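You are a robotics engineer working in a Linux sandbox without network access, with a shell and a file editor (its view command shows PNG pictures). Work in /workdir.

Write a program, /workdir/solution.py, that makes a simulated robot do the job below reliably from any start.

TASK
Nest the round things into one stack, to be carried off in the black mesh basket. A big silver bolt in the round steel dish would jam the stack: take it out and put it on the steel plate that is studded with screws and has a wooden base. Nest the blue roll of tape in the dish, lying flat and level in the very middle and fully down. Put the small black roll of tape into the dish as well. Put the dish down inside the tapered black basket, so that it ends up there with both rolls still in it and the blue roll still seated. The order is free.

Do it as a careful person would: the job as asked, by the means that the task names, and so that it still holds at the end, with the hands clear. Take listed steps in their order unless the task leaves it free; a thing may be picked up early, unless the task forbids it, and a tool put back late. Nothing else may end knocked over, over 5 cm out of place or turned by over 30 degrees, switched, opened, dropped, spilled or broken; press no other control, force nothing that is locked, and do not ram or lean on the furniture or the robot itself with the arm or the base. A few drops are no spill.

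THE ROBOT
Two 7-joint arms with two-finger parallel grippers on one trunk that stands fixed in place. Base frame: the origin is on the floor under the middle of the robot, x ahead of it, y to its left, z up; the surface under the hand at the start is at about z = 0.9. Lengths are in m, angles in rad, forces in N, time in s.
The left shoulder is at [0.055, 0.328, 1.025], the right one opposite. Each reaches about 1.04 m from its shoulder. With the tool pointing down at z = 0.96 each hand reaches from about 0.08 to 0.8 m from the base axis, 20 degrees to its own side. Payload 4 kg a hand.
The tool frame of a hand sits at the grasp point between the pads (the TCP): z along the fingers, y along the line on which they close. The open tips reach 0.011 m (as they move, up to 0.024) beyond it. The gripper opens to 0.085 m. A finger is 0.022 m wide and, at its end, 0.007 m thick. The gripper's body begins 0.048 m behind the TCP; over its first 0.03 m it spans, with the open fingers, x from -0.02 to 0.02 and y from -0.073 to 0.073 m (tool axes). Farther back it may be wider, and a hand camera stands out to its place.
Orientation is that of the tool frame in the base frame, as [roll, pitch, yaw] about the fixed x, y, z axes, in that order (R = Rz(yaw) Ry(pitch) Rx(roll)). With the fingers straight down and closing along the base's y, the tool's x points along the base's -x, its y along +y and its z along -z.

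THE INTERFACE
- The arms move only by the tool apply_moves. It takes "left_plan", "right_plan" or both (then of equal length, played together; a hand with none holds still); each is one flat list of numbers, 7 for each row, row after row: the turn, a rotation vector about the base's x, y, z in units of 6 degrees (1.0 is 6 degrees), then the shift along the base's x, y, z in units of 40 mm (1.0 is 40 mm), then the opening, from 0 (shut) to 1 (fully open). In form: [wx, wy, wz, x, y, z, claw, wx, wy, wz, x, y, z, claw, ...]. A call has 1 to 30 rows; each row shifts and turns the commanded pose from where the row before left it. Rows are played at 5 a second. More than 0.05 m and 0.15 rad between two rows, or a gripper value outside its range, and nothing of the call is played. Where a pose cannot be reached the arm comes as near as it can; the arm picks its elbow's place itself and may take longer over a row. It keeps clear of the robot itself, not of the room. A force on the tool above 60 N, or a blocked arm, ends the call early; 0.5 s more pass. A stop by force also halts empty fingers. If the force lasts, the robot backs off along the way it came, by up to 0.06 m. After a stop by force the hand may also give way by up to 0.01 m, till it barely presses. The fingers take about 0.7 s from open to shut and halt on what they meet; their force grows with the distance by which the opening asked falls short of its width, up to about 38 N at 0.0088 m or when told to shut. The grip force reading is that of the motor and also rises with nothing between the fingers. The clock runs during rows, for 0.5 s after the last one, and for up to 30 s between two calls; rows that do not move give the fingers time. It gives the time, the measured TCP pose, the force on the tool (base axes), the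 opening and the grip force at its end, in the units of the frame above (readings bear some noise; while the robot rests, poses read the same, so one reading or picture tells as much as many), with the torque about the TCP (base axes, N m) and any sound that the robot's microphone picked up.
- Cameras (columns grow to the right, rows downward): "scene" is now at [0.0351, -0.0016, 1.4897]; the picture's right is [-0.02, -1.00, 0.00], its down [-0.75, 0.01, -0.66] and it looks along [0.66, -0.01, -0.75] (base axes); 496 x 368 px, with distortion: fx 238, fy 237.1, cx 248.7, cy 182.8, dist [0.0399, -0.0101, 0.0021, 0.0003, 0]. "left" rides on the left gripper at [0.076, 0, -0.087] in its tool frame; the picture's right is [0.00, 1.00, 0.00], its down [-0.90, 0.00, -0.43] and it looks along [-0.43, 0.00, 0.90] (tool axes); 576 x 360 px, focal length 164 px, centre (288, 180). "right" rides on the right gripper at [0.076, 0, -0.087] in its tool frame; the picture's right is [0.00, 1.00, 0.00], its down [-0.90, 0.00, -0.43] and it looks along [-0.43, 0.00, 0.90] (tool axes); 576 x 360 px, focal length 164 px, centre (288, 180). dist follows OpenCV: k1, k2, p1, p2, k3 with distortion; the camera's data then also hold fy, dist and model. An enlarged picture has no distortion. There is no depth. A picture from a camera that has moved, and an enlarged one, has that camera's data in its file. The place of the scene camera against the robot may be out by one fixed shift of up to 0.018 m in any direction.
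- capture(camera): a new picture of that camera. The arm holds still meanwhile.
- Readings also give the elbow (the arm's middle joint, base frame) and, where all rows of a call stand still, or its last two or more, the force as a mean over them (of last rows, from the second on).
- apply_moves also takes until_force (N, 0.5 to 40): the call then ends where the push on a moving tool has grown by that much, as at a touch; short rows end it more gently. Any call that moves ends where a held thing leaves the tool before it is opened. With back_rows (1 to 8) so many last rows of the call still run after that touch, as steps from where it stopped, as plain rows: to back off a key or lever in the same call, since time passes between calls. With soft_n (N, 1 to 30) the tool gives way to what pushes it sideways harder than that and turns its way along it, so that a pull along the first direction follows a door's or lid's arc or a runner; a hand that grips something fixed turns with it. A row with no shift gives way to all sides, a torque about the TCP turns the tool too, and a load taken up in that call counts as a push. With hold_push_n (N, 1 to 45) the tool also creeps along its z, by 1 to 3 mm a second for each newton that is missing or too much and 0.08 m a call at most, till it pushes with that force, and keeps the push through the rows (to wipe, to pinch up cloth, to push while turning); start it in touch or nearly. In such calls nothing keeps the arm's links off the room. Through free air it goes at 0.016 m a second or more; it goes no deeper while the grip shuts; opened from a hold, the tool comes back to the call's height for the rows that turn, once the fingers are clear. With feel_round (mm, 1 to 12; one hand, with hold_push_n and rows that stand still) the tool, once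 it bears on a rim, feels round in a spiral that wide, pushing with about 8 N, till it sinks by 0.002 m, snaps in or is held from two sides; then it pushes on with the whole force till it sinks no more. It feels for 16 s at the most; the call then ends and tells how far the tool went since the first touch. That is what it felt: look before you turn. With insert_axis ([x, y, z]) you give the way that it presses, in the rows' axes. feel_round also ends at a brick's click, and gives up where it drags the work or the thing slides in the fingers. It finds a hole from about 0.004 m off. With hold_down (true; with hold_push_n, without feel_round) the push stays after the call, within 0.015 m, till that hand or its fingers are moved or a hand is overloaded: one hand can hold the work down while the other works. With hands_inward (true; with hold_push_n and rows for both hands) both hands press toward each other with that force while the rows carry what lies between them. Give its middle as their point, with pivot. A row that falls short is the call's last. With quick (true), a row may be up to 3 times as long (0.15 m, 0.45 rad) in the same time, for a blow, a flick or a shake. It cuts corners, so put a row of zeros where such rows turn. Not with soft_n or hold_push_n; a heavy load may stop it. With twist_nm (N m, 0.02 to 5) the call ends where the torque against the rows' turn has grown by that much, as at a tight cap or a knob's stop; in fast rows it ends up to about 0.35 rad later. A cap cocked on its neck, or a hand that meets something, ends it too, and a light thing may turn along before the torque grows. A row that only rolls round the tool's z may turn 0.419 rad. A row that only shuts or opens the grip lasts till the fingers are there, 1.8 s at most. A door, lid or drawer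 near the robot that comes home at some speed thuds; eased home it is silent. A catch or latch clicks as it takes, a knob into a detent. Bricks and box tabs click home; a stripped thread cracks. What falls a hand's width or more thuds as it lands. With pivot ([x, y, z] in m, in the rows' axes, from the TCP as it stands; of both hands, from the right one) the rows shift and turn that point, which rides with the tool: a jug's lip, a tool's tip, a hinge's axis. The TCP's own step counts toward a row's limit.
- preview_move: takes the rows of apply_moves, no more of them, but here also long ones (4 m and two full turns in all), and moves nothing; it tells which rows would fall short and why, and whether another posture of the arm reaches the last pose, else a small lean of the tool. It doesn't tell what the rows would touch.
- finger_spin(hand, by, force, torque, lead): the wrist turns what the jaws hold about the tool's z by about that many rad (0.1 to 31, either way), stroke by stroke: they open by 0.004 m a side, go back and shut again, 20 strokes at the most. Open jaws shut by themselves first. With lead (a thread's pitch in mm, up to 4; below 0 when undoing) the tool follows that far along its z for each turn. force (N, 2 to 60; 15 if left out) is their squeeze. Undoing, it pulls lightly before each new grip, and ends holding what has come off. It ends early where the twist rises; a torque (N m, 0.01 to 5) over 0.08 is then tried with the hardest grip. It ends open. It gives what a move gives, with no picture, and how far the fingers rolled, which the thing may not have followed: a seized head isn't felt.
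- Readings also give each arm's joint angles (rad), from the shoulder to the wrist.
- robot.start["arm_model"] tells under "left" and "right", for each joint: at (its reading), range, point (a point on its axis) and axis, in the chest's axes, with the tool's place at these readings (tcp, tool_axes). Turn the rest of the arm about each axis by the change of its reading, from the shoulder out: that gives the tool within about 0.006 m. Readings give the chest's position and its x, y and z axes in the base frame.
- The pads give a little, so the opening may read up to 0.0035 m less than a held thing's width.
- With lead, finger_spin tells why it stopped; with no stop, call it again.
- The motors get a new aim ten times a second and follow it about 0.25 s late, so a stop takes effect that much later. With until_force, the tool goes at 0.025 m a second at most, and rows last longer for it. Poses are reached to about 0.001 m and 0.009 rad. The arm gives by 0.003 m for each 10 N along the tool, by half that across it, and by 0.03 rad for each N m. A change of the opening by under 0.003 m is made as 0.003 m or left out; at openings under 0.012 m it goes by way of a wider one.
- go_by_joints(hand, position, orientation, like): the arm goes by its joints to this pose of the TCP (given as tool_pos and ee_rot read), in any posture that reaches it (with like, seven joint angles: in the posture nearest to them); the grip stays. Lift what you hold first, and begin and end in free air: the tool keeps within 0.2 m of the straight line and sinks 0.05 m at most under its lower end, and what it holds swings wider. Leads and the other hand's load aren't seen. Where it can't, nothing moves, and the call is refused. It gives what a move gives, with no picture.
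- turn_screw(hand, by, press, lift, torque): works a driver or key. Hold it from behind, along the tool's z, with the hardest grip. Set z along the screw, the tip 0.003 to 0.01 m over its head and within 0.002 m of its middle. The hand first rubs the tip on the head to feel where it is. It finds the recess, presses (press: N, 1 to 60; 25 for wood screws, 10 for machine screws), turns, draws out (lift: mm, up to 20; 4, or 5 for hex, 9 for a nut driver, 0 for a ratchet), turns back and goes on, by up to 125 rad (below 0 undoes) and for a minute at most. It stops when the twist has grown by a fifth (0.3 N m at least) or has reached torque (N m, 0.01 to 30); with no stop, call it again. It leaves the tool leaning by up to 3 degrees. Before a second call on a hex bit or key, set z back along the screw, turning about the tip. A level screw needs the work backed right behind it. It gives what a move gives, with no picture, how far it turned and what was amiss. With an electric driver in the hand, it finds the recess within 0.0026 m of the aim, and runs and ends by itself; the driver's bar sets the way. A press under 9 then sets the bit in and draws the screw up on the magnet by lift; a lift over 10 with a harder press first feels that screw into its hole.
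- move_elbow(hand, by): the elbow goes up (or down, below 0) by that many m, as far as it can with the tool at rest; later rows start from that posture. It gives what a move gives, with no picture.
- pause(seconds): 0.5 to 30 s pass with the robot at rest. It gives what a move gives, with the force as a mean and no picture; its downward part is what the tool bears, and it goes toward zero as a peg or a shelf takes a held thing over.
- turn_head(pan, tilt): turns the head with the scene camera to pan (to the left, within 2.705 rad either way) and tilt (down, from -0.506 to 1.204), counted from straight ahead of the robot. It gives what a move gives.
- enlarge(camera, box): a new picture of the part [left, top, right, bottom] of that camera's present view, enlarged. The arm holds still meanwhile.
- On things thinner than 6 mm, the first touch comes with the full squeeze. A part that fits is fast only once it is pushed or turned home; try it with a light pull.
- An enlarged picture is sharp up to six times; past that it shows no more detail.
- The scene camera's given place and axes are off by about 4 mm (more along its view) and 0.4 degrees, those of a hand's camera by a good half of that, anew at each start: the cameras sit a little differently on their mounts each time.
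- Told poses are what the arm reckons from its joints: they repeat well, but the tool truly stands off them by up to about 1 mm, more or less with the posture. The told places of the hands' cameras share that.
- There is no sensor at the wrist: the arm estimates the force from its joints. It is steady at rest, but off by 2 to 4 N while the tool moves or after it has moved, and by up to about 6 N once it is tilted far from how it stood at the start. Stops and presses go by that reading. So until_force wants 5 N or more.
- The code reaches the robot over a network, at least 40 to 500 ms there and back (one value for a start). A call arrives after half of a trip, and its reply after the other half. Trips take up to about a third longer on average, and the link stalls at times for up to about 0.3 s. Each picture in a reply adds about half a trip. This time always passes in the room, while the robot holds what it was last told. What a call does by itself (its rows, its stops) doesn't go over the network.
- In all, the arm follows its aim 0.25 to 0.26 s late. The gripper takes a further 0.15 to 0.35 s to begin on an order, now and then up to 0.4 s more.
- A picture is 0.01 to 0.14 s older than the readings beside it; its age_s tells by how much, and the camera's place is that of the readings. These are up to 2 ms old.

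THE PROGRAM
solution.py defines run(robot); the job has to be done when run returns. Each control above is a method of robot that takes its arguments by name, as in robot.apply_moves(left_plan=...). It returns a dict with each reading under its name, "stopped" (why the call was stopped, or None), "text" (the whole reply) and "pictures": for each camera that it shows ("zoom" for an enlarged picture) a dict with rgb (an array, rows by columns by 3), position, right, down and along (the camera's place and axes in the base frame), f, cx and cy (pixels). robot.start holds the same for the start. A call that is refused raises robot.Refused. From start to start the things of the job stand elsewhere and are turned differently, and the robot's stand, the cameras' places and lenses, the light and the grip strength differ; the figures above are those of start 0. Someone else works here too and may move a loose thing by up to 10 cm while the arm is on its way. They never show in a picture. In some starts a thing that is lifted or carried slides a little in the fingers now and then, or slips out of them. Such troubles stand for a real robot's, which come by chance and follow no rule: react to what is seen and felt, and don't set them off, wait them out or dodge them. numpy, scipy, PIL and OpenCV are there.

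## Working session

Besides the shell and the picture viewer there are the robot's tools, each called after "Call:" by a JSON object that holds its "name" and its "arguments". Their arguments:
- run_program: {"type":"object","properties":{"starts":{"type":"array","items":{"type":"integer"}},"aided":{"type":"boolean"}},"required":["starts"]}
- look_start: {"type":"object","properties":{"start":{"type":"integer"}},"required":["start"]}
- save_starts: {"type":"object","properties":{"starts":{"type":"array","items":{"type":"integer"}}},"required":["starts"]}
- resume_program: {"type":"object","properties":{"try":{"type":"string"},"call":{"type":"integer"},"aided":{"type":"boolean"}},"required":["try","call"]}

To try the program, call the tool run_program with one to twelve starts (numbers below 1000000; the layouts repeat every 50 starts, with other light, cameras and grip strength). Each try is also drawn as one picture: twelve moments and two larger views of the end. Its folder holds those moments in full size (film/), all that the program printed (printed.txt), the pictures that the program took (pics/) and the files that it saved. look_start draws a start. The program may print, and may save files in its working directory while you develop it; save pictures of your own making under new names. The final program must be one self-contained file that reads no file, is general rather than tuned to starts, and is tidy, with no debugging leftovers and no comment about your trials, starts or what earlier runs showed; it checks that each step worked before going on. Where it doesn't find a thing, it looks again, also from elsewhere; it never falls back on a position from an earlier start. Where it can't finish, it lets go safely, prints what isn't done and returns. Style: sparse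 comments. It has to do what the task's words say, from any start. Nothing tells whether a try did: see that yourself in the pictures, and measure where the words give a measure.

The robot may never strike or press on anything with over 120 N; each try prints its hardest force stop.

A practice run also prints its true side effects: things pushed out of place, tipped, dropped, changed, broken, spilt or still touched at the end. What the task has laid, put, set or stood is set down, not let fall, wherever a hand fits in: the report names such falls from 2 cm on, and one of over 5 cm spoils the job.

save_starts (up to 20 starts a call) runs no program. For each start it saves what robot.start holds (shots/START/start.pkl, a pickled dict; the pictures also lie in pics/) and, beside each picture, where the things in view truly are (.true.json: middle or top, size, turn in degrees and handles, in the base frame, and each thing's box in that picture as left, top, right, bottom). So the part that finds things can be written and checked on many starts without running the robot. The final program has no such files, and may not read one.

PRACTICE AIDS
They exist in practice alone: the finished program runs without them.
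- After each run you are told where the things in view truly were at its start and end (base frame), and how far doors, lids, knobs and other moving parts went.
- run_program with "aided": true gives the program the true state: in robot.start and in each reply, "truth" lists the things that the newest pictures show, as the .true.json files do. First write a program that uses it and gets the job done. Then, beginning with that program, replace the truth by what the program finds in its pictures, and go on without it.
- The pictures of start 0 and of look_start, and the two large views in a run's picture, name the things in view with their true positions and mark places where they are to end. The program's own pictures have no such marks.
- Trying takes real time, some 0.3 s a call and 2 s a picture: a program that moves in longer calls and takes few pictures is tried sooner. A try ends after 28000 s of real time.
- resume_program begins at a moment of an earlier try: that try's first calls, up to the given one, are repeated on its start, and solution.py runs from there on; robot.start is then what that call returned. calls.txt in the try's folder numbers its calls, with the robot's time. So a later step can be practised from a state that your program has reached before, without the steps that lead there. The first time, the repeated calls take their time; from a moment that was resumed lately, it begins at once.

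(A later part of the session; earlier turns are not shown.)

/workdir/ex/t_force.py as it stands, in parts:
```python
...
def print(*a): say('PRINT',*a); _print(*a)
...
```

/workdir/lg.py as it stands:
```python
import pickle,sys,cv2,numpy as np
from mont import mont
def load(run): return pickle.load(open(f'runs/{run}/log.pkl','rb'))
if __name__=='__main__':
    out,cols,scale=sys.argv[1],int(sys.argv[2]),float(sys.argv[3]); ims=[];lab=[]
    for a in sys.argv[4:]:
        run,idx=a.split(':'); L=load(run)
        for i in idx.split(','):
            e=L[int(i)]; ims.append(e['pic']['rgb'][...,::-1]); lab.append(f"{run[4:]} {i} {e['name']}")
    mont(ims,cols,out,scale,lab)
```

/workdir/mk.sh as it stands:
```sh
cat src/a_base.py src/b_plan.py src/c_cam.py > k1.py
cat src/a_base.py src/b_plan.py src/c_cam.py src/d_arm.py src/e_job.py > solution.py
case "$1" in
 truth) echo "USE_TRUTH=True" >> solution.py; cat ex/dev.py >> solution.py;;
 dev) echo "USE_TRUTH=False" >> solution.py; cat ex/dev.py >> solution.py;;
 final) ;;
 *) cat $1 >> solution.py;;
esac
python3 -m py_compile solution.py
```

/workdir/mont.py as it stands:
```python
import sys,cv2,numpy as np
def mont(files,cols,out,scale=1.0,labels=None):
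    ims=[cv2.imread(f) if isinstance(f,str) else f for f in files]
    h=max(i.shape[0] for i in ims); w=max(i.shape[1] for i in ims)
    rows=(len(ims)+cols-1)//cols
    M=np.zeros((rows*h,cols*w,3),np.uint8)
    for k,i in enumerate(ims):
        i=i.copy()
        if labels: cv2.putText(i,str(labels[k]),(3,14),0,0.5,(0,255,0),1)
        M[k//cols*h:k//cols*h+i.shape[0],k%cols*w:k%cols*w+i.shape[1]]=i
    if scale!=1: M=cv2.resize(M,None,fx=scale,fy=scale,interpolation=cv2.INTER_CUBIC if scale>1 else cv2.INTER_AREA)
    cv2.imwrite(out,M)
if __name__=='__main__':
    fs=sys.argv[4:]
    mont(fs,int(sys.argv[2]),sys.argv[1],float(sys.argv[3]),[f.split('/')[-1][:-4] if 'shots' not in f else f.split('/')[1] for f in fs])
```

Call:
{"name": "run_program", "arguments": {"starts": [14,15,16,17,18,19,20,21], "aided": true}}

```text
start 14: the program ran to its end; ended at 416 s after 181 calls; force stops 0; side effects: none; picture: runs/021_start14/film.png
truly, at the start (base frame, m): ten millimetre bolt middle [0.63, 0.09, 0.923], turned 90.0 degrees; steel test plate middle [0.255, 0.073, 0.916], turned 173.0 degrees; masking tape middle [0.835, 0.338, 0.912], turned 33.0 degrees; steel parts dish middle [0.63, 0.09, 0.921], turned 90.0 degrees; insulating tape middle [0.837, 0.177, 0.909], turned -150.0 degrees; waste paper basket middle [0.635, -0.175, 1.045], turned 3.0 degrees; gauge spindle middle [0.34, 0.409, 0.937], turned to 0.0 degrees (shut 0.0, open 122.0); red peak hand middle [0.334, 0.402, 0.932], turned to 0.0 degrees (shut 0.0, open 124.0); torque gauge middle [0.34, 0.41, 0.915], turned 90.0 degrees; purple case lid middle [0.333, -0.278, 0.909], turned to 190.6 degrees (shut 0.0, open 191.0); extension bar middle [0.273, -0.195, 0.932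], turned -90.0 degrees; back cover screw middle [0.272, -0.502, 0.941], turned 90.0 degrees; ribbed cross-head bit middle [0.38, -0.161, 0.925], turned 90.0 degrees; screwdriver set case middle [0.335, -0.176, 0.919], turned 90.0 degrees; seven millimetre socket middle [0.298, -0.167, 0.923], turned 79.0 degrees; cross-head bit middle [0.357, -0.139, 0.925], turned 90.0 degrees
truly, at the end (base frame, m): ten millimetre bolt middle [0.258, 0.073, 0.939], turned 169.0 degrees; steel test plate middle [0.255, 0.073, 0.916], turned 173.0 degrees; masking tape middle [0.629, -0.182, 0.93], turned -75.0 degrees; steel parts dish middle [0.629, -0.181, 0.925], turned -17.0 degrees; insulating tape middle [0.629, -0.182, 0.927], turned -166.0 degrees; waste paper basket middle [0.634, -0.178, 1.045], turned 4.0 degrees; front cover screw middle [0.328, -0.598, 0.941], turned 90.0 degrees; box cover plate middle [0.3, -0.55, 0.941], turned 90.0 degrees; die-cast box middle [0.3, -0.55, 0.92], turned 90.0 degrees; gauge spindle middle [0.34, 0.409, 0.937], turned to 0.0 degrees (shut 0.0, open 122.0); red peak hand middle [0.334, 0.402, 0.932], turned to 0.0 degrees (shut 0.0, open 124.0); sheared bolt head middle [0.47, 0.515, 0.905], turned 105.0 degrees; torque gauge middle [0.34, 0.41, 0.915], turned 90.0 degrees; ten millimetre nut middle [0.55, 0.515, 0.904], turned 90.0 degrees; ten millimetre washer middle [0.58, 0.565, 0.901], turned 115.0 degrees; ratchet screwdriver middle [0.173, -0.369, 0.916], turned -3.0 degrees
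truly, parts that move: gauge spindle turns from 0 (shut) to 122 (open) degrees: 0 at the start, 0 to 0 on the way, 0 at the end; red peak hand turns from 0 (shut) to 124 (open) degrees: 0 at the start, 0 to 0 on the way, 0 at the end; purple case lid turns from 0 (shut) to 191 (open) degrees: 190.6 at the start, 190.6 to 190.6 on the way, 190.6 at the end; clear bit cover turns from 0 (shut) to 200 (open) degrees: 200 at the start, 200 to 200 on the way, 200 at the end; ratchet collar turns from -24 (shut) to 24 (open) degrees: -0 at the start, -0 to -0 on the way, -0 at the end; magnetic bit holder turns from 0 (shut) to 360 (open) degrees: -0 at the start, -0 to -0 on the way, -0 at the end
Done.

start 15: the program ran to its end; ended at 526 s after 254 calls; force stops 0; side effects: none; picture: runs/021_start15/film.png
truly, at the start (base frame, m): ten millimetre bolt middle [0.68, 0.09, 0.923], turned 90.0 degrees; steel test plate middle [0.25, 0.086, 0.916], turned 91.0 degrees; masking tape middle [0.889, 0.026, 0.912], turned -157.0 degrees; steel parts dish middle [0.68, 0.09, 0.921], turned 90.0 degrees; insulating tape middle [0.874, -0.222, 0.909], turned 111.0 degrees; waste paper basket middle [0.68, -0.2, 1.045], turned 90.0 degrees; gauge spindle middle [0.39, 0.409, 0.937], turned to 0.0 degrees (shut 0.0, open 122.0); red peak hand middle [0.384, 0.402, 0.932], turned to 0.0 degrees (shut 0.0, open 124.0); torque gauge middle [0.39, 0.41, 0.915], turned 90.0 degrees; purple case lid middle [0.383, -0.278, 0.909], turned to 190.6 degrees (shut 0.0, open 191.0); extension bar middle [0.323, -0.195, 0.932], turned -90.0 degrees; back cover screw middle [0.322, -0.502, 0.941], turned 90.0 degrees; ratchet collar middle [0.227, -0.308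, 0.917], turned to -0.0 degrees (shut -24.0, open 24.0); ratchet screwdriver middle [0.223, -0.369, 0.916], turned -3.0 degrees; magnetic bit holder middle [0.229, -0.261, 0.919], turned to -0.0 degrees (shut 0.0, open 360.0); seven millimetre socket middle [0.348, -0.167, 0.923], turned 79.0 degrees
truly, at the end (base frame, m): ten millimetre bolt middle [0.25, 0.08, 0.939], turned 91.0 degrees; steel test plate middle [0.25, 0.086, 0.916], turned 91.0 degrees; masking tape middle [0.677, -0.207, 0.93], turned 118.0 degrees; steel parts dish middle [0.677, -0.207, 0.925], turned -19.0 degrees; insulating tape middle [0.678, -0.206, 0.927], turned 60.0 degrees; waste paper basket middle [0.68, -0.205, 1.045], turned 90.0 degrees; box cover plate middle [0.35, -0.55, 0.941], turned 90.0 degrees; front cover screw middle [0.378, -0.598, 0.941], turned 90.0 degrees; die-cast box middle [0.35, -0.55, 0.92], turned 90.0 degrees; gauge spindle middle [0.39, 0.409, 0.937], turned to 0.0 degrees (shut 0.0, open 122.0); red peak hand middle [0.384, 0.402, 0.932], turned to 0.0 degrees (shut 0.0, open 124.0); torque gauge middle [0.39, 0.41, 0.915], turned 90.0 degrees; sheared bolt head middle [0.52, 0.515, 0.905], turned 105.0 degrees; ratchet screwdriver middle [0.223, -0.369, 0.916], turned -3.0 degrees; ten millimetre nut middle [0.6, 0.515, 0.904], turned 90.0 degrees; ten millimetre washer middle [0.63, 0.565, 0.901], turned 115.0 degrees
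truly, parts that move: gauge spindle turns from 0 (shut) to 122 (open) degrees: 0 at the start, 0 to 0 on the way, 0 at the end; red peak hand turns from 0 (shut) to 124 (open) degrees: 0 at the start, 0 to 0 on the way, 0 at the end; purple case lid turns from 0 (shut) to 191 (open) degrees: 190.6 at the start, 190.6 to 190.6 on the way, 190.6 at the end; ratchet collar turns from -24 (shut) to 24 (open) degrees: -0 at the start, -0 to -0 on the way, -0 at the end; magnetic bit holder turns from 0 (shut) to 360 (open) degrees: -0 at the start, -0 to -0 on the way, -0 at the end; clear bit cover turns from 0 (shut) to 200 (open) degrees: 200 at the start, 200 to 200 on the way, 200 at the end
Setback: the left arm fell short of its aim
Setback: the left arm was stopped: stopped in row 6 (left hand): the held thing left the tool; the commanded pose is now the measured one
Setback: the left arm was stopped: stopped in row 12 (left hand): the held thing left the tool; the commanded pose is now the measured one
Setback: the right arm was stopped: stopped in row 6 (right hand): the held thing left the tool; the commanded pose is now the measured one
Setback: the right arm was stopped: stopped in row 8 (right hand): the held thing left the tool; the commanded pose is now the measured one
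Done.
 221.8 STOP stopped in row 6 (left hand): the held thing left the tool; the commanded p [0.8249, 0.1183, 1.0452] [0.3661, -0.5487, 1.1201]
 256.8 STOP stopped in row 12 (left hand): the held thing left the tool; the commanded  [0.6208, 0.0852, 1.0279] [0.366, -0.5489, 1.1201]
 376.7 STOP stopped in row 6 (right hand): the held thing left the tool; the commanded  [0.3765, 0.5459, 1.1207] [0.8892, -0.2562, 0.9641]
 442.6 STOP stopped in row 8 (right hand): the held thing left the tool; the commanded  [0.3766, 0.5458, 1.1207] [0.7283, -0.4562, 0.9859]

start 16: the program ran to its end; ended at 356 s after 160 calls; force stops 0; side effects: none; picture: runs/021_start16/film.png
truly, at the start (base frame, m): ten millimetre bolt middle [0.63, 0.09, 0.923], turned 90.0 degrees; steel test plate middle [0.227, 0.151, 0.916], turned -63.0 degrees; masking tape middle [0.825, 0.145, 0.912], turned 54.0 degrees; steel parts dish middle [0.63, 0.09, 0.921], turned 90.0 degrees; insulating tape middle [0.82, -0.105, 0.909], turned -96.0 degrees; waste paper basket middle [0.628, -0.156, 1.045], turned -175.0 degrees; gauge spindle middle [0.34, 0.409, 0.937], turned to 0.0 degrees (shut 0.0, open 122.0); red peak hand middle [0.334, 0.402, 0.932], turned to 0.0 degrees (shut 0.0, open 124.0); torque gauge middle [0.34, 0.41, 0.915], turned 90.0 degrees; purple case lid middle [0.333, -0.278, 0.909], turned to 190.6 degrees (shut 0.0, open 191.0); extension bar middle [0.273, -0.195, 0.932], turned -90.0 degrees; back cover screw middle [0.272, -0.502, 0.941], turned 90.0 degrees; ribbed cross-head bit middle [0.38, -0.161, 0.925], turned 90.0 degrees; bar clip middle [0.247, -0.188, 0.932], slid to -0.0 (shut 0.0, open 0.002); screwdriver set case middle [0.335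, -0.176, 0.919], turned 90.0 degrees; small hex bolt middle [0.223, 0.216, 0.927], turned -63.0 degrees
truly, at the end (base frame, m): ten millimetre bolt middle [0.224, 0.154, 0.939], turned -63.0 degrees; steel test plate middle [0.227, 0.151, 0.916], turned -63.0 degrees; masking tape middle [0.623, -0.167, 0.93], turned -41.0 degrees; steel parts dish middle [0.623, -0.166, 0.925], turned -17.0 degrees; insulating tape middle [0.623, -0.167, 0.927], turned -41.0 degrees; waste paper basket middle [0.627, -0.16, 1.045], turned -175.0 degrees; front cover screw middle [0.328, -0.598, 0.941], turned 90.0 degrees; box cover plate middle [0.3, -0.55, 0.941], turned 90.0 degrees; die-cast box middle [0.3, -0.55, 0.92], turned 90.0 degrees; gauge spindle middle [0.34, 0.409, 0.937], turned to 0.0 degrees (shut 0.0, open 122.0); red peak hand middle [0.334, 0.402, 0.932], turned to 0.0 degrees (shut 0.0, open 124.0); sheared bolt head middle [0.47, 0.515, 0.905], turned 105.0 degrees; torque gauge middle [0.34, 0.41, 0.915], turned 90.0 degrees; ten millimetre nut middle [0.55, 0.515, 0.904], turned 90.0 degrees; ten millimetre washer middle [0.58, 0.565, 0.901], turned 115.0 degrees; ratchet screwdriver middle [0.173, -0.369, 0.916], turned -3.0 degrees
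truly, parts that move: gauge spindle turns from 0 (shut) to 122 (open) degrees: 0 at the start, 0 to 0 on the way, 0 at the end; red peak hand turns from 0 (shut) to 124 (open) degrees: 0 at the start, 0 to 0 on the way, 0 at the end; purple case lid turns from 0 (shut) to 191 (open) degrees: 190.6 at the start, 190.6 to 190.6 on the way, 190.6 at the end; bar clip slides from 0 (shut) to 2 (open) mm: -0 at the start, -0 to -0 on the way, -0 at the end; clear bit cover turns from 0 (shut) to 200 (open) degrees: 200 at the start, 200 to 200 on the way, 200 at the end; ratchet collar turns from -24 (shut) to 24 (open) degrees: -0 at the start, -0 to -0 on the way, -0 at the end; magnetic bit holder turns from 0 (shut) to 360 (open) degrees: -0 at the start, -0 to -0 on the way, -0 at the end
Done.

start 17: the program ran to its end; ended at 406 s after 163 calls; force stops 0; side effects: none; picture: runs/021_start17/film.png
truly, at the start (base frame, m): ten millimetre bolt middle [0.63, 0.14, 0.923], turned 90.0 degrees; steel test plate middle [0.388, 0.261, 0.916], turned -84.0 degrees; masking tape middle [0.814, 0.405, 0.912], turned -160.0 degrees; steel parts dish middle [0.63, 0.14, 0.921], turned 90.0 degrees; insulating tape middle [0.81, 0.064, 0.909], turned 103.0 degrees; waste paper basket middle [0.63, -0.15, 1.045], turned 90.0 degrees; middle hex bolt middle [0.414, 0.264, 0.928], turned -84.0 degrees; gauge spindle middle [0.34, 0.459, 0.937], turned to 0.0 degrees (shut 0.0, open 122.0); red peak hand middle [0.334, 0.452, 0.932], turned to 0.0 degrees (shut 0.0, open 124.0); back cover screw middle [0.272, -0.452, 0.941], turned 90.0 degrees; big hex bolt middle [0.42, 0.204, 0.928], turned -84.0 degrees; purple case lid middle [0.333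, -0.228, 0.909], turned to 190.6 degrees (shut 0.0, open 191.0); torque gauge middle [0.34, 0.46, 0.915], turned 90.0 degrees; box cover plate middle [0.3, -0.5, 0.941], turned 90.0 degrees; die-cast box middle [0.3, -0.5, 0.92], turned 90.0 degrees; shaft clip middle [0.298, -0.156, 0.925], slid to -0.0 (shut 0.0, open 0.002)
truly, at the end (base frame, m): ten millimetre bolt middle [0.388, 0.251, 0.939], turned 92.0 degrees; steel test plate middle [0.388, 0.261, 0.916], turned -84.0 degrees; masking tape middle [0.625, -0.159, 0.93], turned 91.0 degrees; steel parts dish middle [0.626, -0.158, 0.925], turned -18.0 degrees; insulating tape middle [0.626, -0.159, 0.927], turned 104.0 degrees; waste paper basket middle [0.629, -0.155, 1.045], turned 90.0 degrees; box cover plate middle [0.3, -0.5, 0.941], turned 90.0 degrees; gauge spindle middle [0.34, 0.459, 0.937], turned to 0.0 degrees (shut 0.0, open 122.0); red peak hand middle [0.334, 0.452, 0.932], turned to 0.0 degrees (shut 0.0, open 124.0); die-cast box middle [0.3, -0.5, 0.92], turned 90.0 degrees; torque gauge middle [0.34, 0.46, 0.915], turned 90.0 degrees; sheared bolt head middle [0.47, 0.565, 0.905], turned 105.0 degrees; ten millimetre nut middle [0.55, 0.565, 0.904], turned 90.0 degrees; cross-head screw middle [0.353, 0.333, 0.928], turned -84.0 degrees; small hex bolt middle [0.408, 0.323, 0.927], turned -84.0 degrees; ribbed cross-head screw middle [0.356, 0.303, 0.928], turned -84.0 degrees
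truly, parts that move: gauge spindle turns from 0 (shut) to 122 (open) degrees: 0 at the start, 0 to 0 on the way, 0 at the end; red peak hand turns from 0 (shut) to 124 (open) degrees: 0 at the start, 0 to 0 on the way, 0 at the end; purple case lid turns from 0 (shut) to 191 (open) degrees: 190.6 at the start, 190.6 to 190.6 on the way, 190.6 at the end; shaft clip slides from 0 (shut) to 2 (open) mm: -0 at the start, -0 to -0 on the way, -0 at the end; clear bit cover turns from 0 (shut) to 200 (open) degrees: 200 at the start, 200 to 200 on the way, 200 at the end; ratchet collar turns from -24 (shut) to 24 (open) degrees: -0 at the start, -0 to -0 on the way, -0 at the end
Done.

start 18: the program ran to its end; ended at 426 s after 178 calls; force stops 0; side effects: none; picture: runs/021_start18/film.png
truly, at the start (base frame, m): ten millimetre bolt middle [0.63, 0.09, 0.923], turned 90.0 degrees; steel test plate middle [0.292, 0.065, 0.916], turned -68.0 degrees; masking tape middle [0.853, 0.21, 0.912], turned 11.0 degrees; steel parts dish middle [0.63, 0.09, 0.921], turned 90.0 degrees; insulating tape middle [0.868, -0.031, 0.909], turned -38.0 degrees; waste paper basket middle [0.644, -0.174, 1.045], turned 9.0 degrees; gauge spindle middle [0.34, 0.409, 0.937], turned to 0.0 degrees (shut 0.0, open 122.0); red peak hand middle [0.334, 0.402, 0.932], turned to 0.0 degrees (shut 0.0, open 124.0); torque gauge middle [0.34, 0.41, 0.915], turned 90.0 degrees; purple case lid middle [0.333, -0.278, 0.909], turned to 190.6 degrees (shut 0.0, open 191.0); shaft clip middle [0.298, -0.206, 0.925], slid to -0.0 (shut 0.0, open 0.002); extension bar middle [0.273, -0.195, 0.932], turned -90.0 degrees; back cover screw middle [0.272, -0.502, 0.941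], turned 90.0 degrees; ribbed cross-head bit middle [0.38, -0.161, 0.925], turned 90.0 degrees; bar clip middle [0.247, -0.188, 0.932], slid to -0.0 (shut 0.0, open 0.002); screwdriver set case middle [0.335, -0.176, 0.919], turned 90.0 degrees
truly, at the end (base frame, m): ten millimetre bolt middle [0.297, 0.059, 0.939], turned 111.0 degrees; steel test plate middle [0.292, 0.065, 0.916], turned -67.0 degrees; masking tape middle [0.638, -0.181, 0.93], turned -112.0 degrees; steel parts dish middle [0.638, -0.18, 0.925], turned -16.0 degrees; insulating tape middle [0.638, -0.18, 0.927], turned -38.0 degrees; waste paper basket middle [0.642, -0.178, 1.045], turned 9.0 degrees; box cover plate middle [0.3, -0.55, 0.941], turned 90.0 degrees; back cover screw middle [0.272, -0.502, 0.941], turned 90.0 degrees; die-cast box middle [0.3, -0.55, 0.92], turned 90.0 degrees; gauge spindle middle [0.34, 0.409, 0.937], turned to 0.0 degrees (shut 0.0, open 122.0); sheared bolt head middle [0.47, 0.515, 0.905], turned 105.0 degrees; red peak hand middle [0.334, 0.402, 0.932], turned to 0.0 degrees (shut 0.0, open 124.0); torque gauge middle [0.34, 0.41, 0.915], turned 90.0 degrees; ten millimetre nut middle [0.55, 0.515, 0.904], turned 90.0 degrees; ten millimetre washer middle [0.58, 0.565, 0.901], turned 115.0 degrees; ratchet screwdriver middle [0.173, -0.369, 0.916], turned -3.0 degrees
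truly, parts that move: gauge spindle turns from 0 (shut) to 122 (open) degrees: 0 at the start, 0 to 0 on the way, 0 at the end; red peak hand turns from 0 (shut) to 124 (open) degrees: 0 at the start, 0 to 0 on the way, 0 at the end; purple case lid turns from 0 (shut) to 191 (open) degrees: 190.6 at the start, 190.6 to 190.6 on the way, 190.6 at the end; shaft clip slides from 0 (shut) to 2 (open) mm: -0 at the start, -0 to -0 on the way, -0 at the end; bar clip slides from 0 (shut) to 2 (open) mm: -0 at the start, -0 to -0 on the way, -0 at the end; clear bit cover turns from 0 (shut) to 200 (open) degrees: 200 at the start, 200 to 200 on the way, 200 at the end; ratchet collar turns from -24 (shut) to 24 (open) degrees: -0 at the start, -0 to -0 on the way, -0 at the end; magnetic bit holder turns from 0 (shut) to 360 (open) degrees: -0 at the start, -0 to -0 on the way, -0 at the end
Setback: the left arm was stopped: stopped in row 7 (left hand): the held thing left the tool; the commanded pose is now the measured one
Done.
 180.6 STOP stopped in row 7 (left hand): the held thing left the tool; the commanded p [0.8462, 0.2569, 0.9822] [0.3657, -0.5503, 1.1194]

start 19: the program ran to its end; ended at 422 s after 185 calls; force stops 0; side effects: none; picture: runs/021_start19/film.png
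truly, at the start (base frame, m): ten millimetre bolt middle [0.63, 0.04, 0.923], turned 90.0 degrees; steel test plate middle [0.266, 0.003, 0.916], turned -42.0 degrees; masking tape middle [0.752, 0.246, 0.912], turned -70.0 degrees; steel parts dish middle [0.63, 0.04, 0.921], turned 90.0 degrees; insulating tape middle [0.83, -0.199, 0.909], turned 18.0 degrees; waste paper basket middle [0.619, -0.231, 1.045], turned 84.0 degrees; gauge spindle middle [0.34, 0.359, 0.937], turned to 0.0 degrees (shut 0.0, open 122.0); red peak hand middle [0.334, 0.352, 0.932], turned to 0.0 degrees (shut 0.0, open 124.0); torque gauge middle [0.34, 0.36, 0.915], turned 90.0 degrees; purple case lid middle [0.333, -0.328, 0.909], turned to 190.6 degrees (shut 0.0, open 191.0); extension bar middle [0.273, -0.245, 0.932], turned -90.0 degrees; screwdriver set case middle [0.335, -0.226, 0.919], turned 90.0 degrees; seven millimetre socket middle [0.298, -0.217, 0.923], turned 79.0 degrees; hex bit middle [0.426, -0.189, 0.925], turned 90.0 degrees; eight millimetre socket middle [0.298, -0.201, 0.923], turned 116.0 degrees; six millimetre socket middle [0.272, -0.217, 0.923], turned 92.0 degrees
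truly, at the end (base frame, m): ten millimetre bolt middle [0.273, -0.003, 0.939], turned 135.0 degrees; steel test plate middle [0.266, 0.003, 0.916], turned -42.0 degrees; masking tape middle [0.611, -0.237, 0.93], turned 165.0 degrees; steel parts dish middle [0.611, -0.238, 0.925], turned -21.0 degrees; insulating tape middle [0.613, -0.236, 0.927], turned 16.0 degrees; waste paper basket middle [0.618, -0.236, 1.045], turned 84.0 degrees; box cover plate middle [0.3, -0.6, 0.941], turned 90.0 degrees; front cover screw middle [0.328, -0.648, 0.941], turned 90.0 degrees; die-cast box middle [0.3, -0.6, 0.92], turned 90.0 degrees; sheared bolt head middle [0.47, 0.465, 0.905], turned 105.0 degrees; gauge spindle middle [0.34, 0.359, 0.937], turned to 0.0 degrees (shut 0.0, open 122.0); red peak hand middle [0.334, 0.352, 0.932], turned to 0.0 degrees (shut 0.0, open 124.0); torque gauge middle [0.34, 0.36, 0.915], turned 90.0 degrees; ten millimetre nut middle [0.55, 0.465, 0.904], turned 90.0 degrees; ten millimetre washer middle [0.58, 0.515, 0.901], turned 115.0 degrees; purple case lid middle [0.333, -0.328, 0.909], turned to 190.6 degrees (shut 0.0, open 191.0)
truly, parts that move: gauge spindle turns from 0 (shut) to 122 (open) degrees: 0 at the start, 0 to 0 on the way, 0 at the end; red peak hand turns from 0 (shut) to 124 (open) degrees: 0 at the start, 0 to 0 on the way, 0 at the end; purple case lid turns from 0 (shut) to 191 (open) degrees: 190.6 at the start, 190.6 to 190.6 on the way, 190.6 at the end; ratchet collar turns from -24 (shut) to 24 (open) degrees: -0 at the start, -0 to -0 on the way, -0 at the end; clear bit cover turns from 0 (shut) to 200 (open) degrees: 200 at the start, 200 to 200 on the way, 200 at the end; magnetic bit holder turns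 from 0 (shut) to 360 (open) degrees: -0 at the start, -0 to -0 on the way, -0 at the end
Setback: the left arm was stopped: stopped in row 12 (left hand): the held thing left the tool; the commanded pose is now the measured one
Done.
 286.1 STOP stopped in row 12 (left hand): the held thing left the tool; the commanded  [0.8416, -0.1401, 0.9983] [0.3656, -0.5501, 1.1194]

start 20: the program ran to its end; ended at 395 s after 161 calls; force stops 0; side effects: none; picture: runs/021_start20/film.png
truly, at the start (base frame, m): ten millimetre bolt middle [0.63, 0.04, 0.923], turned 90.0 degrees; steel test plate middle [0.226, 0.061, 0.916], turned -86.0 degrees; masking tape middle [0.801, 0.149, 0.912], turned -124.0 degrees; steel parts dish middle [0.63, 0.04, 0.921], turned 90.0 degrees; insulating tape middle [0.815, -0.088, 0.909], turned -174.0 degrees; waste paper basket middle [0.626, -0.314, 1.045], turned -11.0 degrees; gauge spindle middle [0.34, 0.359, 0.937], turned to 0.0 degrees (shut 0.0, open 122.0); red peak hand middle [0.334, 0.352, 0.932], turned to 0.0 degrees (shut 0.0, open 124.0); torque gauge middle [0.34, 0.36, 0.915], turned 90.0 degrees; purple case lid middle [0.333, -0.328, 0.909], turned to 190.6 degrees (shut 0.0, open 191.0); extension bar middle [0.273, -0.245, 0.932], turned -90.0 degrees; screwdriver set case middle [0.335, -0.226, 0.919], turned 90.0 degrees; seven millimetre socket middle [0.298, -0.217, 0.923], turned 79.0 degrees; hex bit middle [0.426, -0.189, 0.925], turned 90.0 degrees; eight millimetre socket middle [0.298, -0.201, 0.923], turned 116.0 degrees; six millimetre socket middle [0.272, -0.217, 0.923], turned 92.0 degrees
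truly, at the end (base frame, m): ten millimetre bolt middle [0.226, 0.053, 0.939], turned 91.0 degrees; steel test plate middle [0.226, 0.061, 0.916], turned -86.0 degrees; masking tape middle [0.622, -0.316, 0.93], turned 148.0 degrees; steel parts dish middle [0.623, -0.315, 0.925], turned -29.0 degrees; insulating tape middle [0.622, -0.316, 0.927], turned -169.0 degrees; waste paper basket middle [0.626, -0.314, 1.045], turned -11.0 degrees; hex bit middle [0.426, -0.189, 0.925], turned 90.0 degrees; sheared bolt head middle [0.47, 0.465, 0.905], turned 105.0 degrees; socket adaptor middle [0.426, -0.167, 0.925], turned 90.0 degrees; gauge spindle middle [0.34, 0.359, 0.937], turned to 0.0 degrees (shut 0.0, open 122.0); star bit middle [0.403, -0.178, 0.925], turned 90.0 degrees; red peak hand middle [0.334, 0.352, 0.932], turned to 0.0 degrees (shut 0.0, open 124.0); torque gauge middle [0.34, 0.36, 0.915], turned 90.0 degrees; ten millimetre nut middle [0.55, 0.465, 0.904], turned 90.0 degrees; ten millimetre washer middle [0.58, 0.515, 0.901], turned 115.0 degrees; purple case lid middle [0.333, -0.328, 0.909], turned to 190.6 degrees (shut 0.0, open 191.0)
truly, parts that move: gauge spindle turns from 0 (shut) to 122 (open) degrees: 0 at the start, 0 to 0 on the way, 0 at the end; red peak hand turns from 0 (shut) to 124 (open) degrees: 0 at the start, 0 to 0 on the way, 0 at the end; purple case lid turns from 0 (shut) to 191 (open) degrees: 190.6 at the start, 190.6 to 190.6 on the way, 190.6 at the end; ratchet collar turns from -24 (shut) to 24 (open) degrees: -0 at the start, -0 to -0 on the way, -0 at the end; clear bit cover turns from 0 (shut) to 200 (open) degrees: 200 at the start, 200 to 200 on the way, 200 at the end; magnetic bit holder turns from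 0 (shut) to 360 (open) degrees: -0 at the start, -0 to -0 on the way, -0 at the end
Done.

start 21: the program ran to its end; ended at 418 s after 168 calls; force stops 0; side effects: none; picture: runs/021_start21/film.png
truly, at the start (base frame, m): ten millimetre bolt middle [0.63, 0.14, 0.923], turned 90.0 degrees; steel test plate middle [0.266, 0.232, 0.916], turned -26.0 degrees; masking tape middle [0.822, 0.381, 0.912], turned -140.0 degrees; steel parts dish middle [0.63, 0.14, 0.921], turned 90.0 degrees; insulating tape middle [0.868, 0.006, 0.909], turned -31.0 degrees; waste paper basket middle [0.635, -0.254, 1.045], turned 160.0 degrees; big hex bolt middle [0.331, 0.229, 0.928], turned -26.0 degrees; gauge spindle middle [0.34, 0.459, 0.937], turned to 0.0 degrees (shut 0.0, open 122.0); red peak hand middle [0.334, 0.452, 0.932], turned to 0.0 degrees (shut 0.0, open 124.0); middle hex bolt middle [0.277, 0.255, 0.928], turned -26.0 degrees; back cover screw middle [0.272, -0.452, 0.941], turned 90.0 degrees; purple case lid middle [0.333, -0.228, 0.909], turned to 190.6 degrees (shut 0.0, open 191.0); torque gauge middle [0.34, 0.46, 0.915], turned 90.0 degrees; small hex bolt middle [0.223, 0.282, 0.927], turned -26.0 degrees; box cover plate middle [0.3, -0.5, 0.941], turned 90.0 degrees; hex socket screw middle [0.294, 0.187, 0.928], turned -26.0 degrees
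truly, at the end (base frame, m): ten millimetre bolt middle [0.271, 0.231, 0.939], turned 151.0 degrees; steel test plate middle [0.266, 0.232, 0.916], turned -26.0 degrees; masking tape middle [0.613, -0.328, 0.93], turned 84.0 degrees; steel parts dish middle [0.613, -0.329, 0.925], turned -33.0 degrees; insulating tape middle [0.614, -0.328, 0.927], turned -61.0 degrees; waste paper basket middle [0.615, -0.329, 1.045], turned 160.0 degrees; gauge spindle middle [0.34, 0.459, 0.937], turned to 0.0 degrees (shut 0.0, open 122.0); red peak hand middle [0.334, 0.452, 0.932], turned to 0.0 degrees (shut 0.0, open 124.0); torque gauge middle [0.34, 0.46, 0.915], turned 90.0 degrees; sheared bolt head middle [0.47, 0.565, 0.905], turned 105.0 degrees; ten millimetre nut middle [0.55, 0.565, 0.904], turned 90.0 degrees; purple case lid middle [0.333, -0.228, 0.909], turned to 190.6 degrees (shut 0.0, open 191.0); ten millimetre washer middle [0.58, 0.615, 0.901], turned 115.0 degrees; hex bit middle [0.426, -0.089, 0.925], turned 90.0 degrees; ribbed cross-head bit middle [0.38, -0.111, 0.925], turned 90.0 degrees; socket adaptor middle [0.426, -0.067, 0.925], turned 90.0 degrees
truly, parts that move: gauge spindle turns from 0 (shut) to 122 (open) degrees: 0 at the start, 0 to 0 on the way, 0 at the end; red peak hand turns from 0 (shut) to 124 (open) degrees: 0 at the start, 0 to 0 on the way, 0 at the end; purple case lid turns from 0 (shut) to 191 (open) degrees: 190.6 at the start, 190.6 to 190.6 on the way, 190.6 at the end; shaft clip slides from 0 (shut) to 2 (open) mm: -0 at the start, -0 to -0 on the way, -0 at the end; clear bit cover turns from 0 (shut) to 200 (open) degrees: 200 at the start, 200 to 200 on the way, 200 at the end; ratchet collar turns from -24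 (shut) to 24 (open) degrees: -0 at the start, -0 to -0 on the way, -0 at the end; magnetic bit holder turns from 0 (shut) to 360 (open) degrees: -0 at the start, -0 to -0 on the way, -0 at the end
Done.
```

```bash
cd /workdir; grep -vE "basket S|plate S|dish S" runs/021_start15/trace.txt | cut -c1-112 | awk '$1>135 && $1<470' | grep -vE "check_hold|PRINT Setback: the .* stopped"; grep -h nudge runs/021*/trace.txt | awk '{printf "%s/%s ", $4,$6}'
```

```text
 150.3 stand_off right az 7 tilt 18 o 0.028 price -1.38
 150.3 find 33 dish H [0.6801 0.0891 0.9016] 0.49 | err [ 0.1 -0.9  1.6] 0
 153.0 find 34 dish H [0.6803 0.0895 0.9007] 0.45 | err [ 0.3 -0.5  0.7] 0
 155.8 feel right short -0.0002 F [ 1.  -1.4  1.4] o 0.0276
 157.4 pinch dish o 0.0043 38.8
 166.6 find 35 basket H [ 0.6815 -0.2002  0.9   ] 0.15 | err [ 1.5 -0.2  0. ] 0
 179.0 feel right short 0.0106 F [-2.9 -1.  13. ] o 0.0125
 194.2 find 36 basket H [ 0.6814 -0.2064  0.9   ] 0.41 | err [ 1.4 -1.4  0. ] 0
 194.2 find 37 dish H [ 0.6769 -0.2116  0.9061] 0.42 | err [ 1.9 -0.6  2.1] 0
 200.3 find 40 blue S [0.8787 0.0274 0.9   ] 0.8 | err [-10.3   1.4   0.5] 0
 200.3 find 41 blue S [0.8786 0.0274 0.9   ] 0.8 | err [-10.4   1.4   0.5] 0
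 200.3 nest_grasps -0.046 tilt 3 az -24
 209.7 stand_off left az -12 tilt 36 o 0.044 price -0.94
 209.7 find 42 blue H [0.8905 0.0261 0.9028] 0.76 | err [1.5 0.1 3.3] 0
 212.4 find 43 blue H [0.8902 0.0261 0.9026] 0.69 | err [1.2 0.1 3.1] 0
 215.1 feel left short -0.0002 F [-2.8  1.3  1.6] o 0.0439
 216.9 pinch blue o 0.0204 41.9
 221.8 STOP stopped in row 6 (left hand): the held thing left the tool; the commanded p [0.8249, 0.1183, 1.0452]
 230.9 find 46 blue S [0.8318 0.0595 0.9   ] 0.82 | err [-9.2  0.5  0.5] 0
 230.9 find 47 blue S [0.8318 0.0595 0.9   ] 0.82 | err [-9.2  0.5  0.5] 0
 230.9 nest_grasps -0.046 tilt 3 az -24
 239.5 stand_off left az -16 tilt 27 o 0.044 price -1.04
 239.5 find 48 blue H [0.8425 0.0593 0.9021] 0.77 | err [1.5 0.3 2.6] 0
 242.2 find 49 blue H [0.8426 0.0593 0.9022] 0.71 | err [1.6 0.3 2.7] 0
 245.0 feel left short -0.0009 F [-3.7  0.6  0.6] o 0.0444
 246.8 pinch blue o 0.0187 41.9
 256.8 STOP stopped in row 12 (left hand): the held thing left the tool; the commanded  [0.6208, 0.0852, 1.0279]
 256.8 ['heard: thud']
 266.0 find 52 blue S [0.6161 0.0462 0.9   ] 0.84 | err [-5.9 -0.8  0.5] 0
 266.0 find 53 blue S [0.616  0.0462 0.9   ] 0.84 | err [-6.  -0.8  0.5] 0
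 266.0 nest_grasps -0.046 tilt 3 az -24
 276.2 stand_off right az 56 tilt 3 o 0.038 price -1.27
 276.2 find 54 blue H [0.6228 0.0469 0.9   ] 0.8 | err [ 0.8 -0.1  0.5] 0
 278.9 find 55 blue H [0.6225 0.0466 0.8994] 0.75 | err [ 0.5 -0.4 -0.1] 0
 281.5 feel right short -0.0002 F [-0.1 -0.6  0.6] o 0.0377
 283.2 pinch blue o 0.0187 42.1
 291.4 find 56 basket H [ 0.6814 -0.2064  0.9   ] 0.42 | err [ 1.4 -1.4  0. ] 0
 299.1 find 57 blue H [ 0.6775 -0.2118  0.9558] 0.64 | err [ 0.5 -0.8 -0.7] 0
 303.2 feel right short 0.0002 F [-1.5 -3.  -1.7] o 0.0187
 303.2 find 58 dish H [ 0.6765 -0.2121  0.904 ] 0.38 | err [ 1.5 -1.1  0. ] 0
 303.2 find 59 blue H [ 0.6775 -0.2119  0.9257] 0.54 | err [ 0.5 -0.9 -1.8] 0
 306.9 feel right short 0.0011 F [-0.9 -3.7  2.7] o 0.0187
 311.1 find 60 blue H [ 0.6762 -0.2108  0.9171] 0.6 | err [ 1.2 -1.8 -0.4] 0
 311.1 find 61 dish H [ 0.6776 -0.2082  0.9041] 0.4 | err [ 0.6 -1.2  0.1] 0
 314.8 find 62 blue H [ 0.6764 -0.2107  0.9177] 0.57 | err [ 1.4 -1.7  0.2] 0
 318.7 feel right short -0.0002 F [ 1.2 -1.3  1.6] o 0.0247
 323.8 find 63 blue H [ 0.678  -0.2062  0.9177] 0.57 | err [ 1.  -2.2  0.2] 0
 323.8 find 64 dish H [ 0.6777 -0.2085  0.9046] 0.42 | err [ 0.7 -1.5  0.6] 0
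 323.8 nudge_blue extra 0.0000 short -0.0021
 325.8 find 65 blue H [ 0.6784 -0.2062  0.9171] 0.56 | err [ 1.4 -2.2 -0.4] 0
 329.9 feel right short -0.0003 F [-0.1 -0.6  1.6] o 0.0247
 334.9 find 66 blue H [ 0.6782 -0.2067  0.9177] 0.56 | err [ 1.2 -1.7  0.2] 0
 334.9 find 67 dish H [ 0.6778 -0.2087  0.9044] 0.44 | err [ 0.8 -1.7  0.4] 0
 334.9 nudge_blue extra -0.0020 short 0.0020
 336.8 find 68 blue H [ 0.6779 -0.2065  0.9176] 0.57 | err [ 0.9 -1.5  0.1] 0
 340.7 feel right short 0.0001 F [0.3 0.2 1.8] o 0.0247
 345.7 find 69 blue H [ 0.6776 -0.2091  0.9176] 0.58 | err [ 0.6 -2.1  0.1] 0
 345.7 find 70 dish H [ 0.6776 -0.2084  0.9046] 0.44 | err [ 0.6 -1.4  0.6] 0
 345.7 nudge_blue extra 0.0000 short -0.0007
 357.9 find 74 black S [ 0.8655 -0.2162  0.9   ] 0.47 | err [-8.5  5.8  0.5] 0
 357.9 nest_grasps 0.0 tilt 6 az 20
 368.2 stand_off right az 60 tilt 66 o 0.030 price 1.67
 368.2 find 75 black H [ 0.8747 -0.2211  0.8982] 0.31 | err [ 0.7  0.9 -1.3] 0
 370.8 find 76 black H [ 0.8745 -0.2217  0.8985] 0.35 | err [ 0.5  0.3 -1. ] 0
 373.2 feel right short 0.0001 F [ 1.7  0.5 -2.4] o 0.0295
 375.0 pinch black o 0.0161 41.9
 376.7 STOP stopped in row 6 (right hand): the held thing left the tool; the commanded  [0.3765, 0.5459, 1.1207]
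 389.1 find 80 black S [ 0.874  -0.2129  0.9   ] 0.48 | err [-8.   5.1  0.5] 0
 389.1 nest_grasps 0.0 tilt 6 az 20
 398.5 stand_off right az 56 tilt 60 o 0.030 price 1.40
 398.5 find 81 black H [ 0.8828 -0.2181  0.8982] 0.43 | err [ 0.8 -0.1 -1.3] 0
 402.7 find 82 black H [ 0.8825 -0.2184  0.8983] 0.39 | err [ 0.5 -0.4 -1.2] 0
 405.0 feel right short 0.0004 F [ 4.2  3.  -2. ] o 0.0288
 406.8 pinch black o 0.0156 41.5
 416.6 stand_off right az -4 tilt 60 o 0.017 price -0.67
 421.1 feel right short 0.0032 F [0.4 1.9 2.8] o 0.0156
 433.1 stand_off right az -8 tilt 6 o 0.085 price -1.25
 433.1 find 83 black H [ 0.7303 -0.4447  0.8985] 0.72 | err [ 0.3 -1.7 -1. ] 0
 435.9 find 84 black H [ 0.7299 -0.4451  0.8979] 0.7 | err [-0.1 -2.1 -1.6] 0
 438.2 feel right short -0.0003 F [-2.3 -1.5  1. ] o 0.085
 440.5 pinch black o 0.0607 41.5
 442.6 STOP stopped in row 8 (right hand): the held thing left the tool; the commanded  [0.3766, 0.5458, 1.1207]
 466.6 find 88 black S [ 0.7282 -0.4467  0.9   ] 0.52 | err [-3.8  7.3  0.5] 0
 466.6 nest_grasps 0.0 tilt 6 az 20
0.0000/-0.0016 -0.0016/0.0017 0.0002/-0.0011 0.0000/-0.0021 -0.0020/0.0020 0.0000/-0.0007 0.0000/-0.0009 0.0000/-0.0010 
```

```bash
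cd /workdir; grep -vE "basket S|dish S" runs/021_start15/trace.txt | cut -c1-112 | awk '$1>40 && $1<135'; awk '$2>55 && $2<80' runs/021_start15/calls.txt
```

```text
  43.1 stand_off left az 0 tilt 0 o 0.030 price -1.17
  43.1 find 14 bolt H [0.6814 0.0975 0.914 ] 0.76 | err [1.4 7.5 0. ] 0
  45.9 find 15 bolt H [0.6808 0.0979 0.914 ] 0.7 | err [0.8 7.9 0. ] 0
  49.0 feel left short 0.0000 F [-3.5  1.5  3.1] o 0.03
  50.5 pinch bolt o 0.0096 42.3
  53.7 check_hold o 0.0096
  58.4 stand_off left az 0 tilt 0 o 0.010 price -1.28
  58.4 find 16 plate H [0.2505 0.0863 0.9   ] 0.62 | err [0.5 0.3 0. ] 0
  60.8 stand_off left az 0 tilt 0 o 0.010 price -1.28
  60.8 find 17 plate H [0.2507 0.0866 0.9   ] 0.59 | err [0.7 0.6 0. ] 0
  65.1 PRINT Setback: the left arm fell short of its aim
  73.3 stand_off left az 0 tilt 0 o 0.010 price -0.25
  75.9 check_hold o 0.0096
  78.7 feel left short 0.0053 F [-6.   2.   9.4] o 0.0096
  92.2 find 20 plate S [0.2492 0.0813 0.9   ] 0.75 | err [-0.8 -4.7  0. ] 0
  98.3 find 23 bolt H [0.5661 0.0142 0.9   ] 0.7 | err [-2.9  0.2  0. ] 0
 102.3 stand_off left az 0 tilt 0 o 0.030 price -1.29
 102.3 find 24 bolt H [0.5633 0.014  0.9   ] 0.66 | err [-5.7  0.   0. ] 0
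 106.7 find 25 bolt H [0.562  0.0138 0.9   ] 0.53 | err [-7.  -0.2  0. ] 0
 109.7 feel left short -0.0001 F [-2.3  0.6  2.1] o 0.0305
 111.5 pinch bolt o 0.0096 41.9
 114.8 check_hold o 0.0096
 118.5 stand_off left az 0 tilt 0 o 0.010 price -1.28
 118.5 find 26 plate H [0.2505 0.0867 0.9   ] 0.61 | err [0.5 0.7 0. ] 0
 120.8 stand_off left az 0 tilt 0 o 0.010 price -1.28
 120.8 find 27 plate H [0.2509 0.0867 0.9   ] 0.61 | err [0.9 0.7 0. ] 0
 123.6 check_hold o 0.0096
 126.4 feel left short 0.0010 F [-3.8  2.7  6.7] o 0.0096
 132.2 find 28 bolt H [0.2486 0.0869 0.93  ] 0.61 | err [-1.4  6.9  0. ] 0
26 58.4 s apply_moves
27 58.4 s enlarge
28 60.8 s apply_moves
29 60.8 s enlarge
30 63.5 s apply_moves
31 65.1 s apply_moves
32 66.7 s pause
33 69.0 s apply_moves
34 73.3 s apply_moves
35 75.9 s apply_moves
36 78.7 s apply_moves
```

```bash
cd /workdir; cat > solution.py <<'EOF'
def run(robot):
    print('\n'.join(l[:260] for l in robot.start['text'].split('\n') if 'right_' not in l and 'chest' not in l and 'truth' not in l)[:1500])
EOF
```

```text
(no output)
```

Call:
{"name": "resume_program", "arguments": {"try": "021_start15", "call": 30}}

```text
start 15: the program ran to its end; ended at 64 s after 0 calls; force stops 0; side effects: bolt tipped; bolt is still touched; picture: runs/022_start15/film.png
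truly, at the start (base frame, m): ten millimetre bolt middle [0.68, 0.09, 0.923], turned 90.0 degrees; steel test plate middle [0.25, 0.086, 0.916], turned 91.0 degrees; masking tape middle [0.889, 0.026, 0.912], turned -157.0 degrees; steel parts dish middle [0.68, 0.09, 0.921], turned 90.0 degrees; insulating tape middle [0.874, -0.222, 0.909], turned 111.0 degrees; waste paper basket middle [0.68, -0.2, 1.045], turned 90.0 degrees; gauge spindle middle [0.39, 0.409, 0.937], turned to 0.0 degrees (shut 0.0, open 122.0); red peak hand middle [0.384, 0.402, 0.932], turned to 0.0 degrees (shut 0.0, open 124.0); torque gauge middle [0.39, 0.41, 0.915], turned 90.0 degrees; purple case lid middle [0.383, -0.278, 0.909], turned to 190.6 degrees (shut 0.0, open 191.0); extension bar middle [0.323, -0.195, 0.932], turned -90.0 degrees; back cover screw middle [0.322, -0.502, 0.941], turned 90.0 degrees; ratchet collar middle [0.227, -0.308, 0.917], turned to -0.0 degrees (shut -24.0, open 24.0); ratchet screwdriver middle [0.223, -0.369, 0.916], turned -3.0 degrees; magnetic bit holder middle [0.229, -0.261, 0.919], turned to -0.0 degrees (shut 0.0, open 360.0); seven millimetre socket middle [0.348, -0.167, 0.923], turned 79.0 degrees
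truly, at the end (base frame, m): ten millimetre bolt middle [0.251, 0.086, 0.959], turned 84.0 degrees; steel test plate middle [0.25, 0.086, 0.916], turned 91.0 degrees; masking tape middle [0.889, 0.026, 0.912], turned -157.0 degrees; steel parts dish middle [0.68, 0.09, 0.921], turned 90.0 degrees; insulating tape middle [0.874, -0.222, 0.909], turned 111.0 degrees; waste paper basket middle [0.68, -0.2, 1.045], turned 90.0 degrees; middle hex bolt middle [0.224, 0.085, 0.928], turned 91.0 degrees; star screw middle [0.278, 0.102, 0.928], turned 91.0 degrees; slotted screw middle [0.278, 0.072, 0.928], turned 91.0 degrees; hex socket screw middle [0.277, 0.132, 0.928], turned 91.0 degrees; ribbed cross-head screw middle [0.279, 0.042, 0.928], turned 91.0 degrees; big hex bolt middle [0.223, 0.145, 0.928], turned 91.0 degrees; small hex bolt middle [0.225, 0.026, 0.927], turned 91.0 degrees; cross-head screw middle [0.279, 0.012, 0.928], turned 91.0 degrees; box cover plate middle [0.35, -0.55, 0.941], turned 90.0 degrees; front cover screw middle [0.378, -0.598, 0.941], turned 90.0 degrees
truly, parts that move: gauge spindle turns from 0 (shut) to 122 (open) degrees: 0 at the start, 0 to 0 on the way, 0 at the end; red peak hand turns from 0 (shut) to 124 (open) degrees: 0 at the start, 0 to 0 on the way, 0 at the end; purple case lid turns from 0 (shut) to 191 (open) degrees: 190.6 at the start, 190.6 to 190.6 on the way, 190.6 at the end; ratchet collar turns from -24 (shut) to 24 (open) degrees: -0 at the start, -0 to -0 on the way, -0 at the end; magnetic bit holder turns from 0 (shut) to 360 (open) degrees: -0 at the start, -0 to -0 on the way, -0 at the end; clear bit cover turns from 0 (shut) to 200 (open) degrees: 200 at the start, 200 to 200 on the way, 200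 at the end
t: 63.5
left_tool_pos: [0.2514, 0.0873, 0.9996]
left_ee_rot: [-3.138, 0.007, -1.597]
left_ft_force: [-4.2, 7.4, 21.9]
left_mean force: [-4.36, 7.53, 22.32]
left_torque: [-0.01, -0.44, -0.2]
left_opening: 0.0096
left_finger_force: 42.2
left_joint angles: [0.269, 0.105, -0.691, 1.936, 0.08, 1.131, 0.606]
left_elbow: [0.0999, 0.3261, 1.4439]
left joints allow a turn about the tool's z of: [3.84, -3.665]
head pan, tilt: [-0.002, 0.871]
```

```bash
cd /workdir; sh mk.sh dev; ls runs/022_start15/film | tail -4; python3 - <<'EOF'
import cv2,glob
from lg import load
from mont import mont
L=load('021_start15')
f=sorted(glob.glob('runs/022_start15/film/*'))
ims=[L[16]['pic']['rgb'][...,::-1],L[17]['pic']['rgb'][...,::-1],L[26]['pic']['rgb'][...,::-1],cv2.resize(cv2.imread(f[-1]),(576,360))]
print([(L[i]['pic']['truth'].get('bolt') or {}).get('tilt') for i in (16,17,26)],[(L[i]['pic']['truth'].get('bolt') or {}).get('centre') for i in (16,17,26)],[L[i]['pic']['hand'][0] for i in (16,17,26)])
mont(ims,2,'v/a.png',1.1,['16','17','26','end'])
EOF
```

```text
08_58s.png
09_58s.png
10_64s.png
11_64s.png
[69, 69, 1] [[0.249, 0.08, 1.009], [0.25, 0.086, 1.01], [0.25, 0.075, 1.034]] [array([0.2492, 0.0808, 1.0507]), array([0.2502, 0.0862, 1.052 ]), array([0.2495, 0.0817, 1.0513])]
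```

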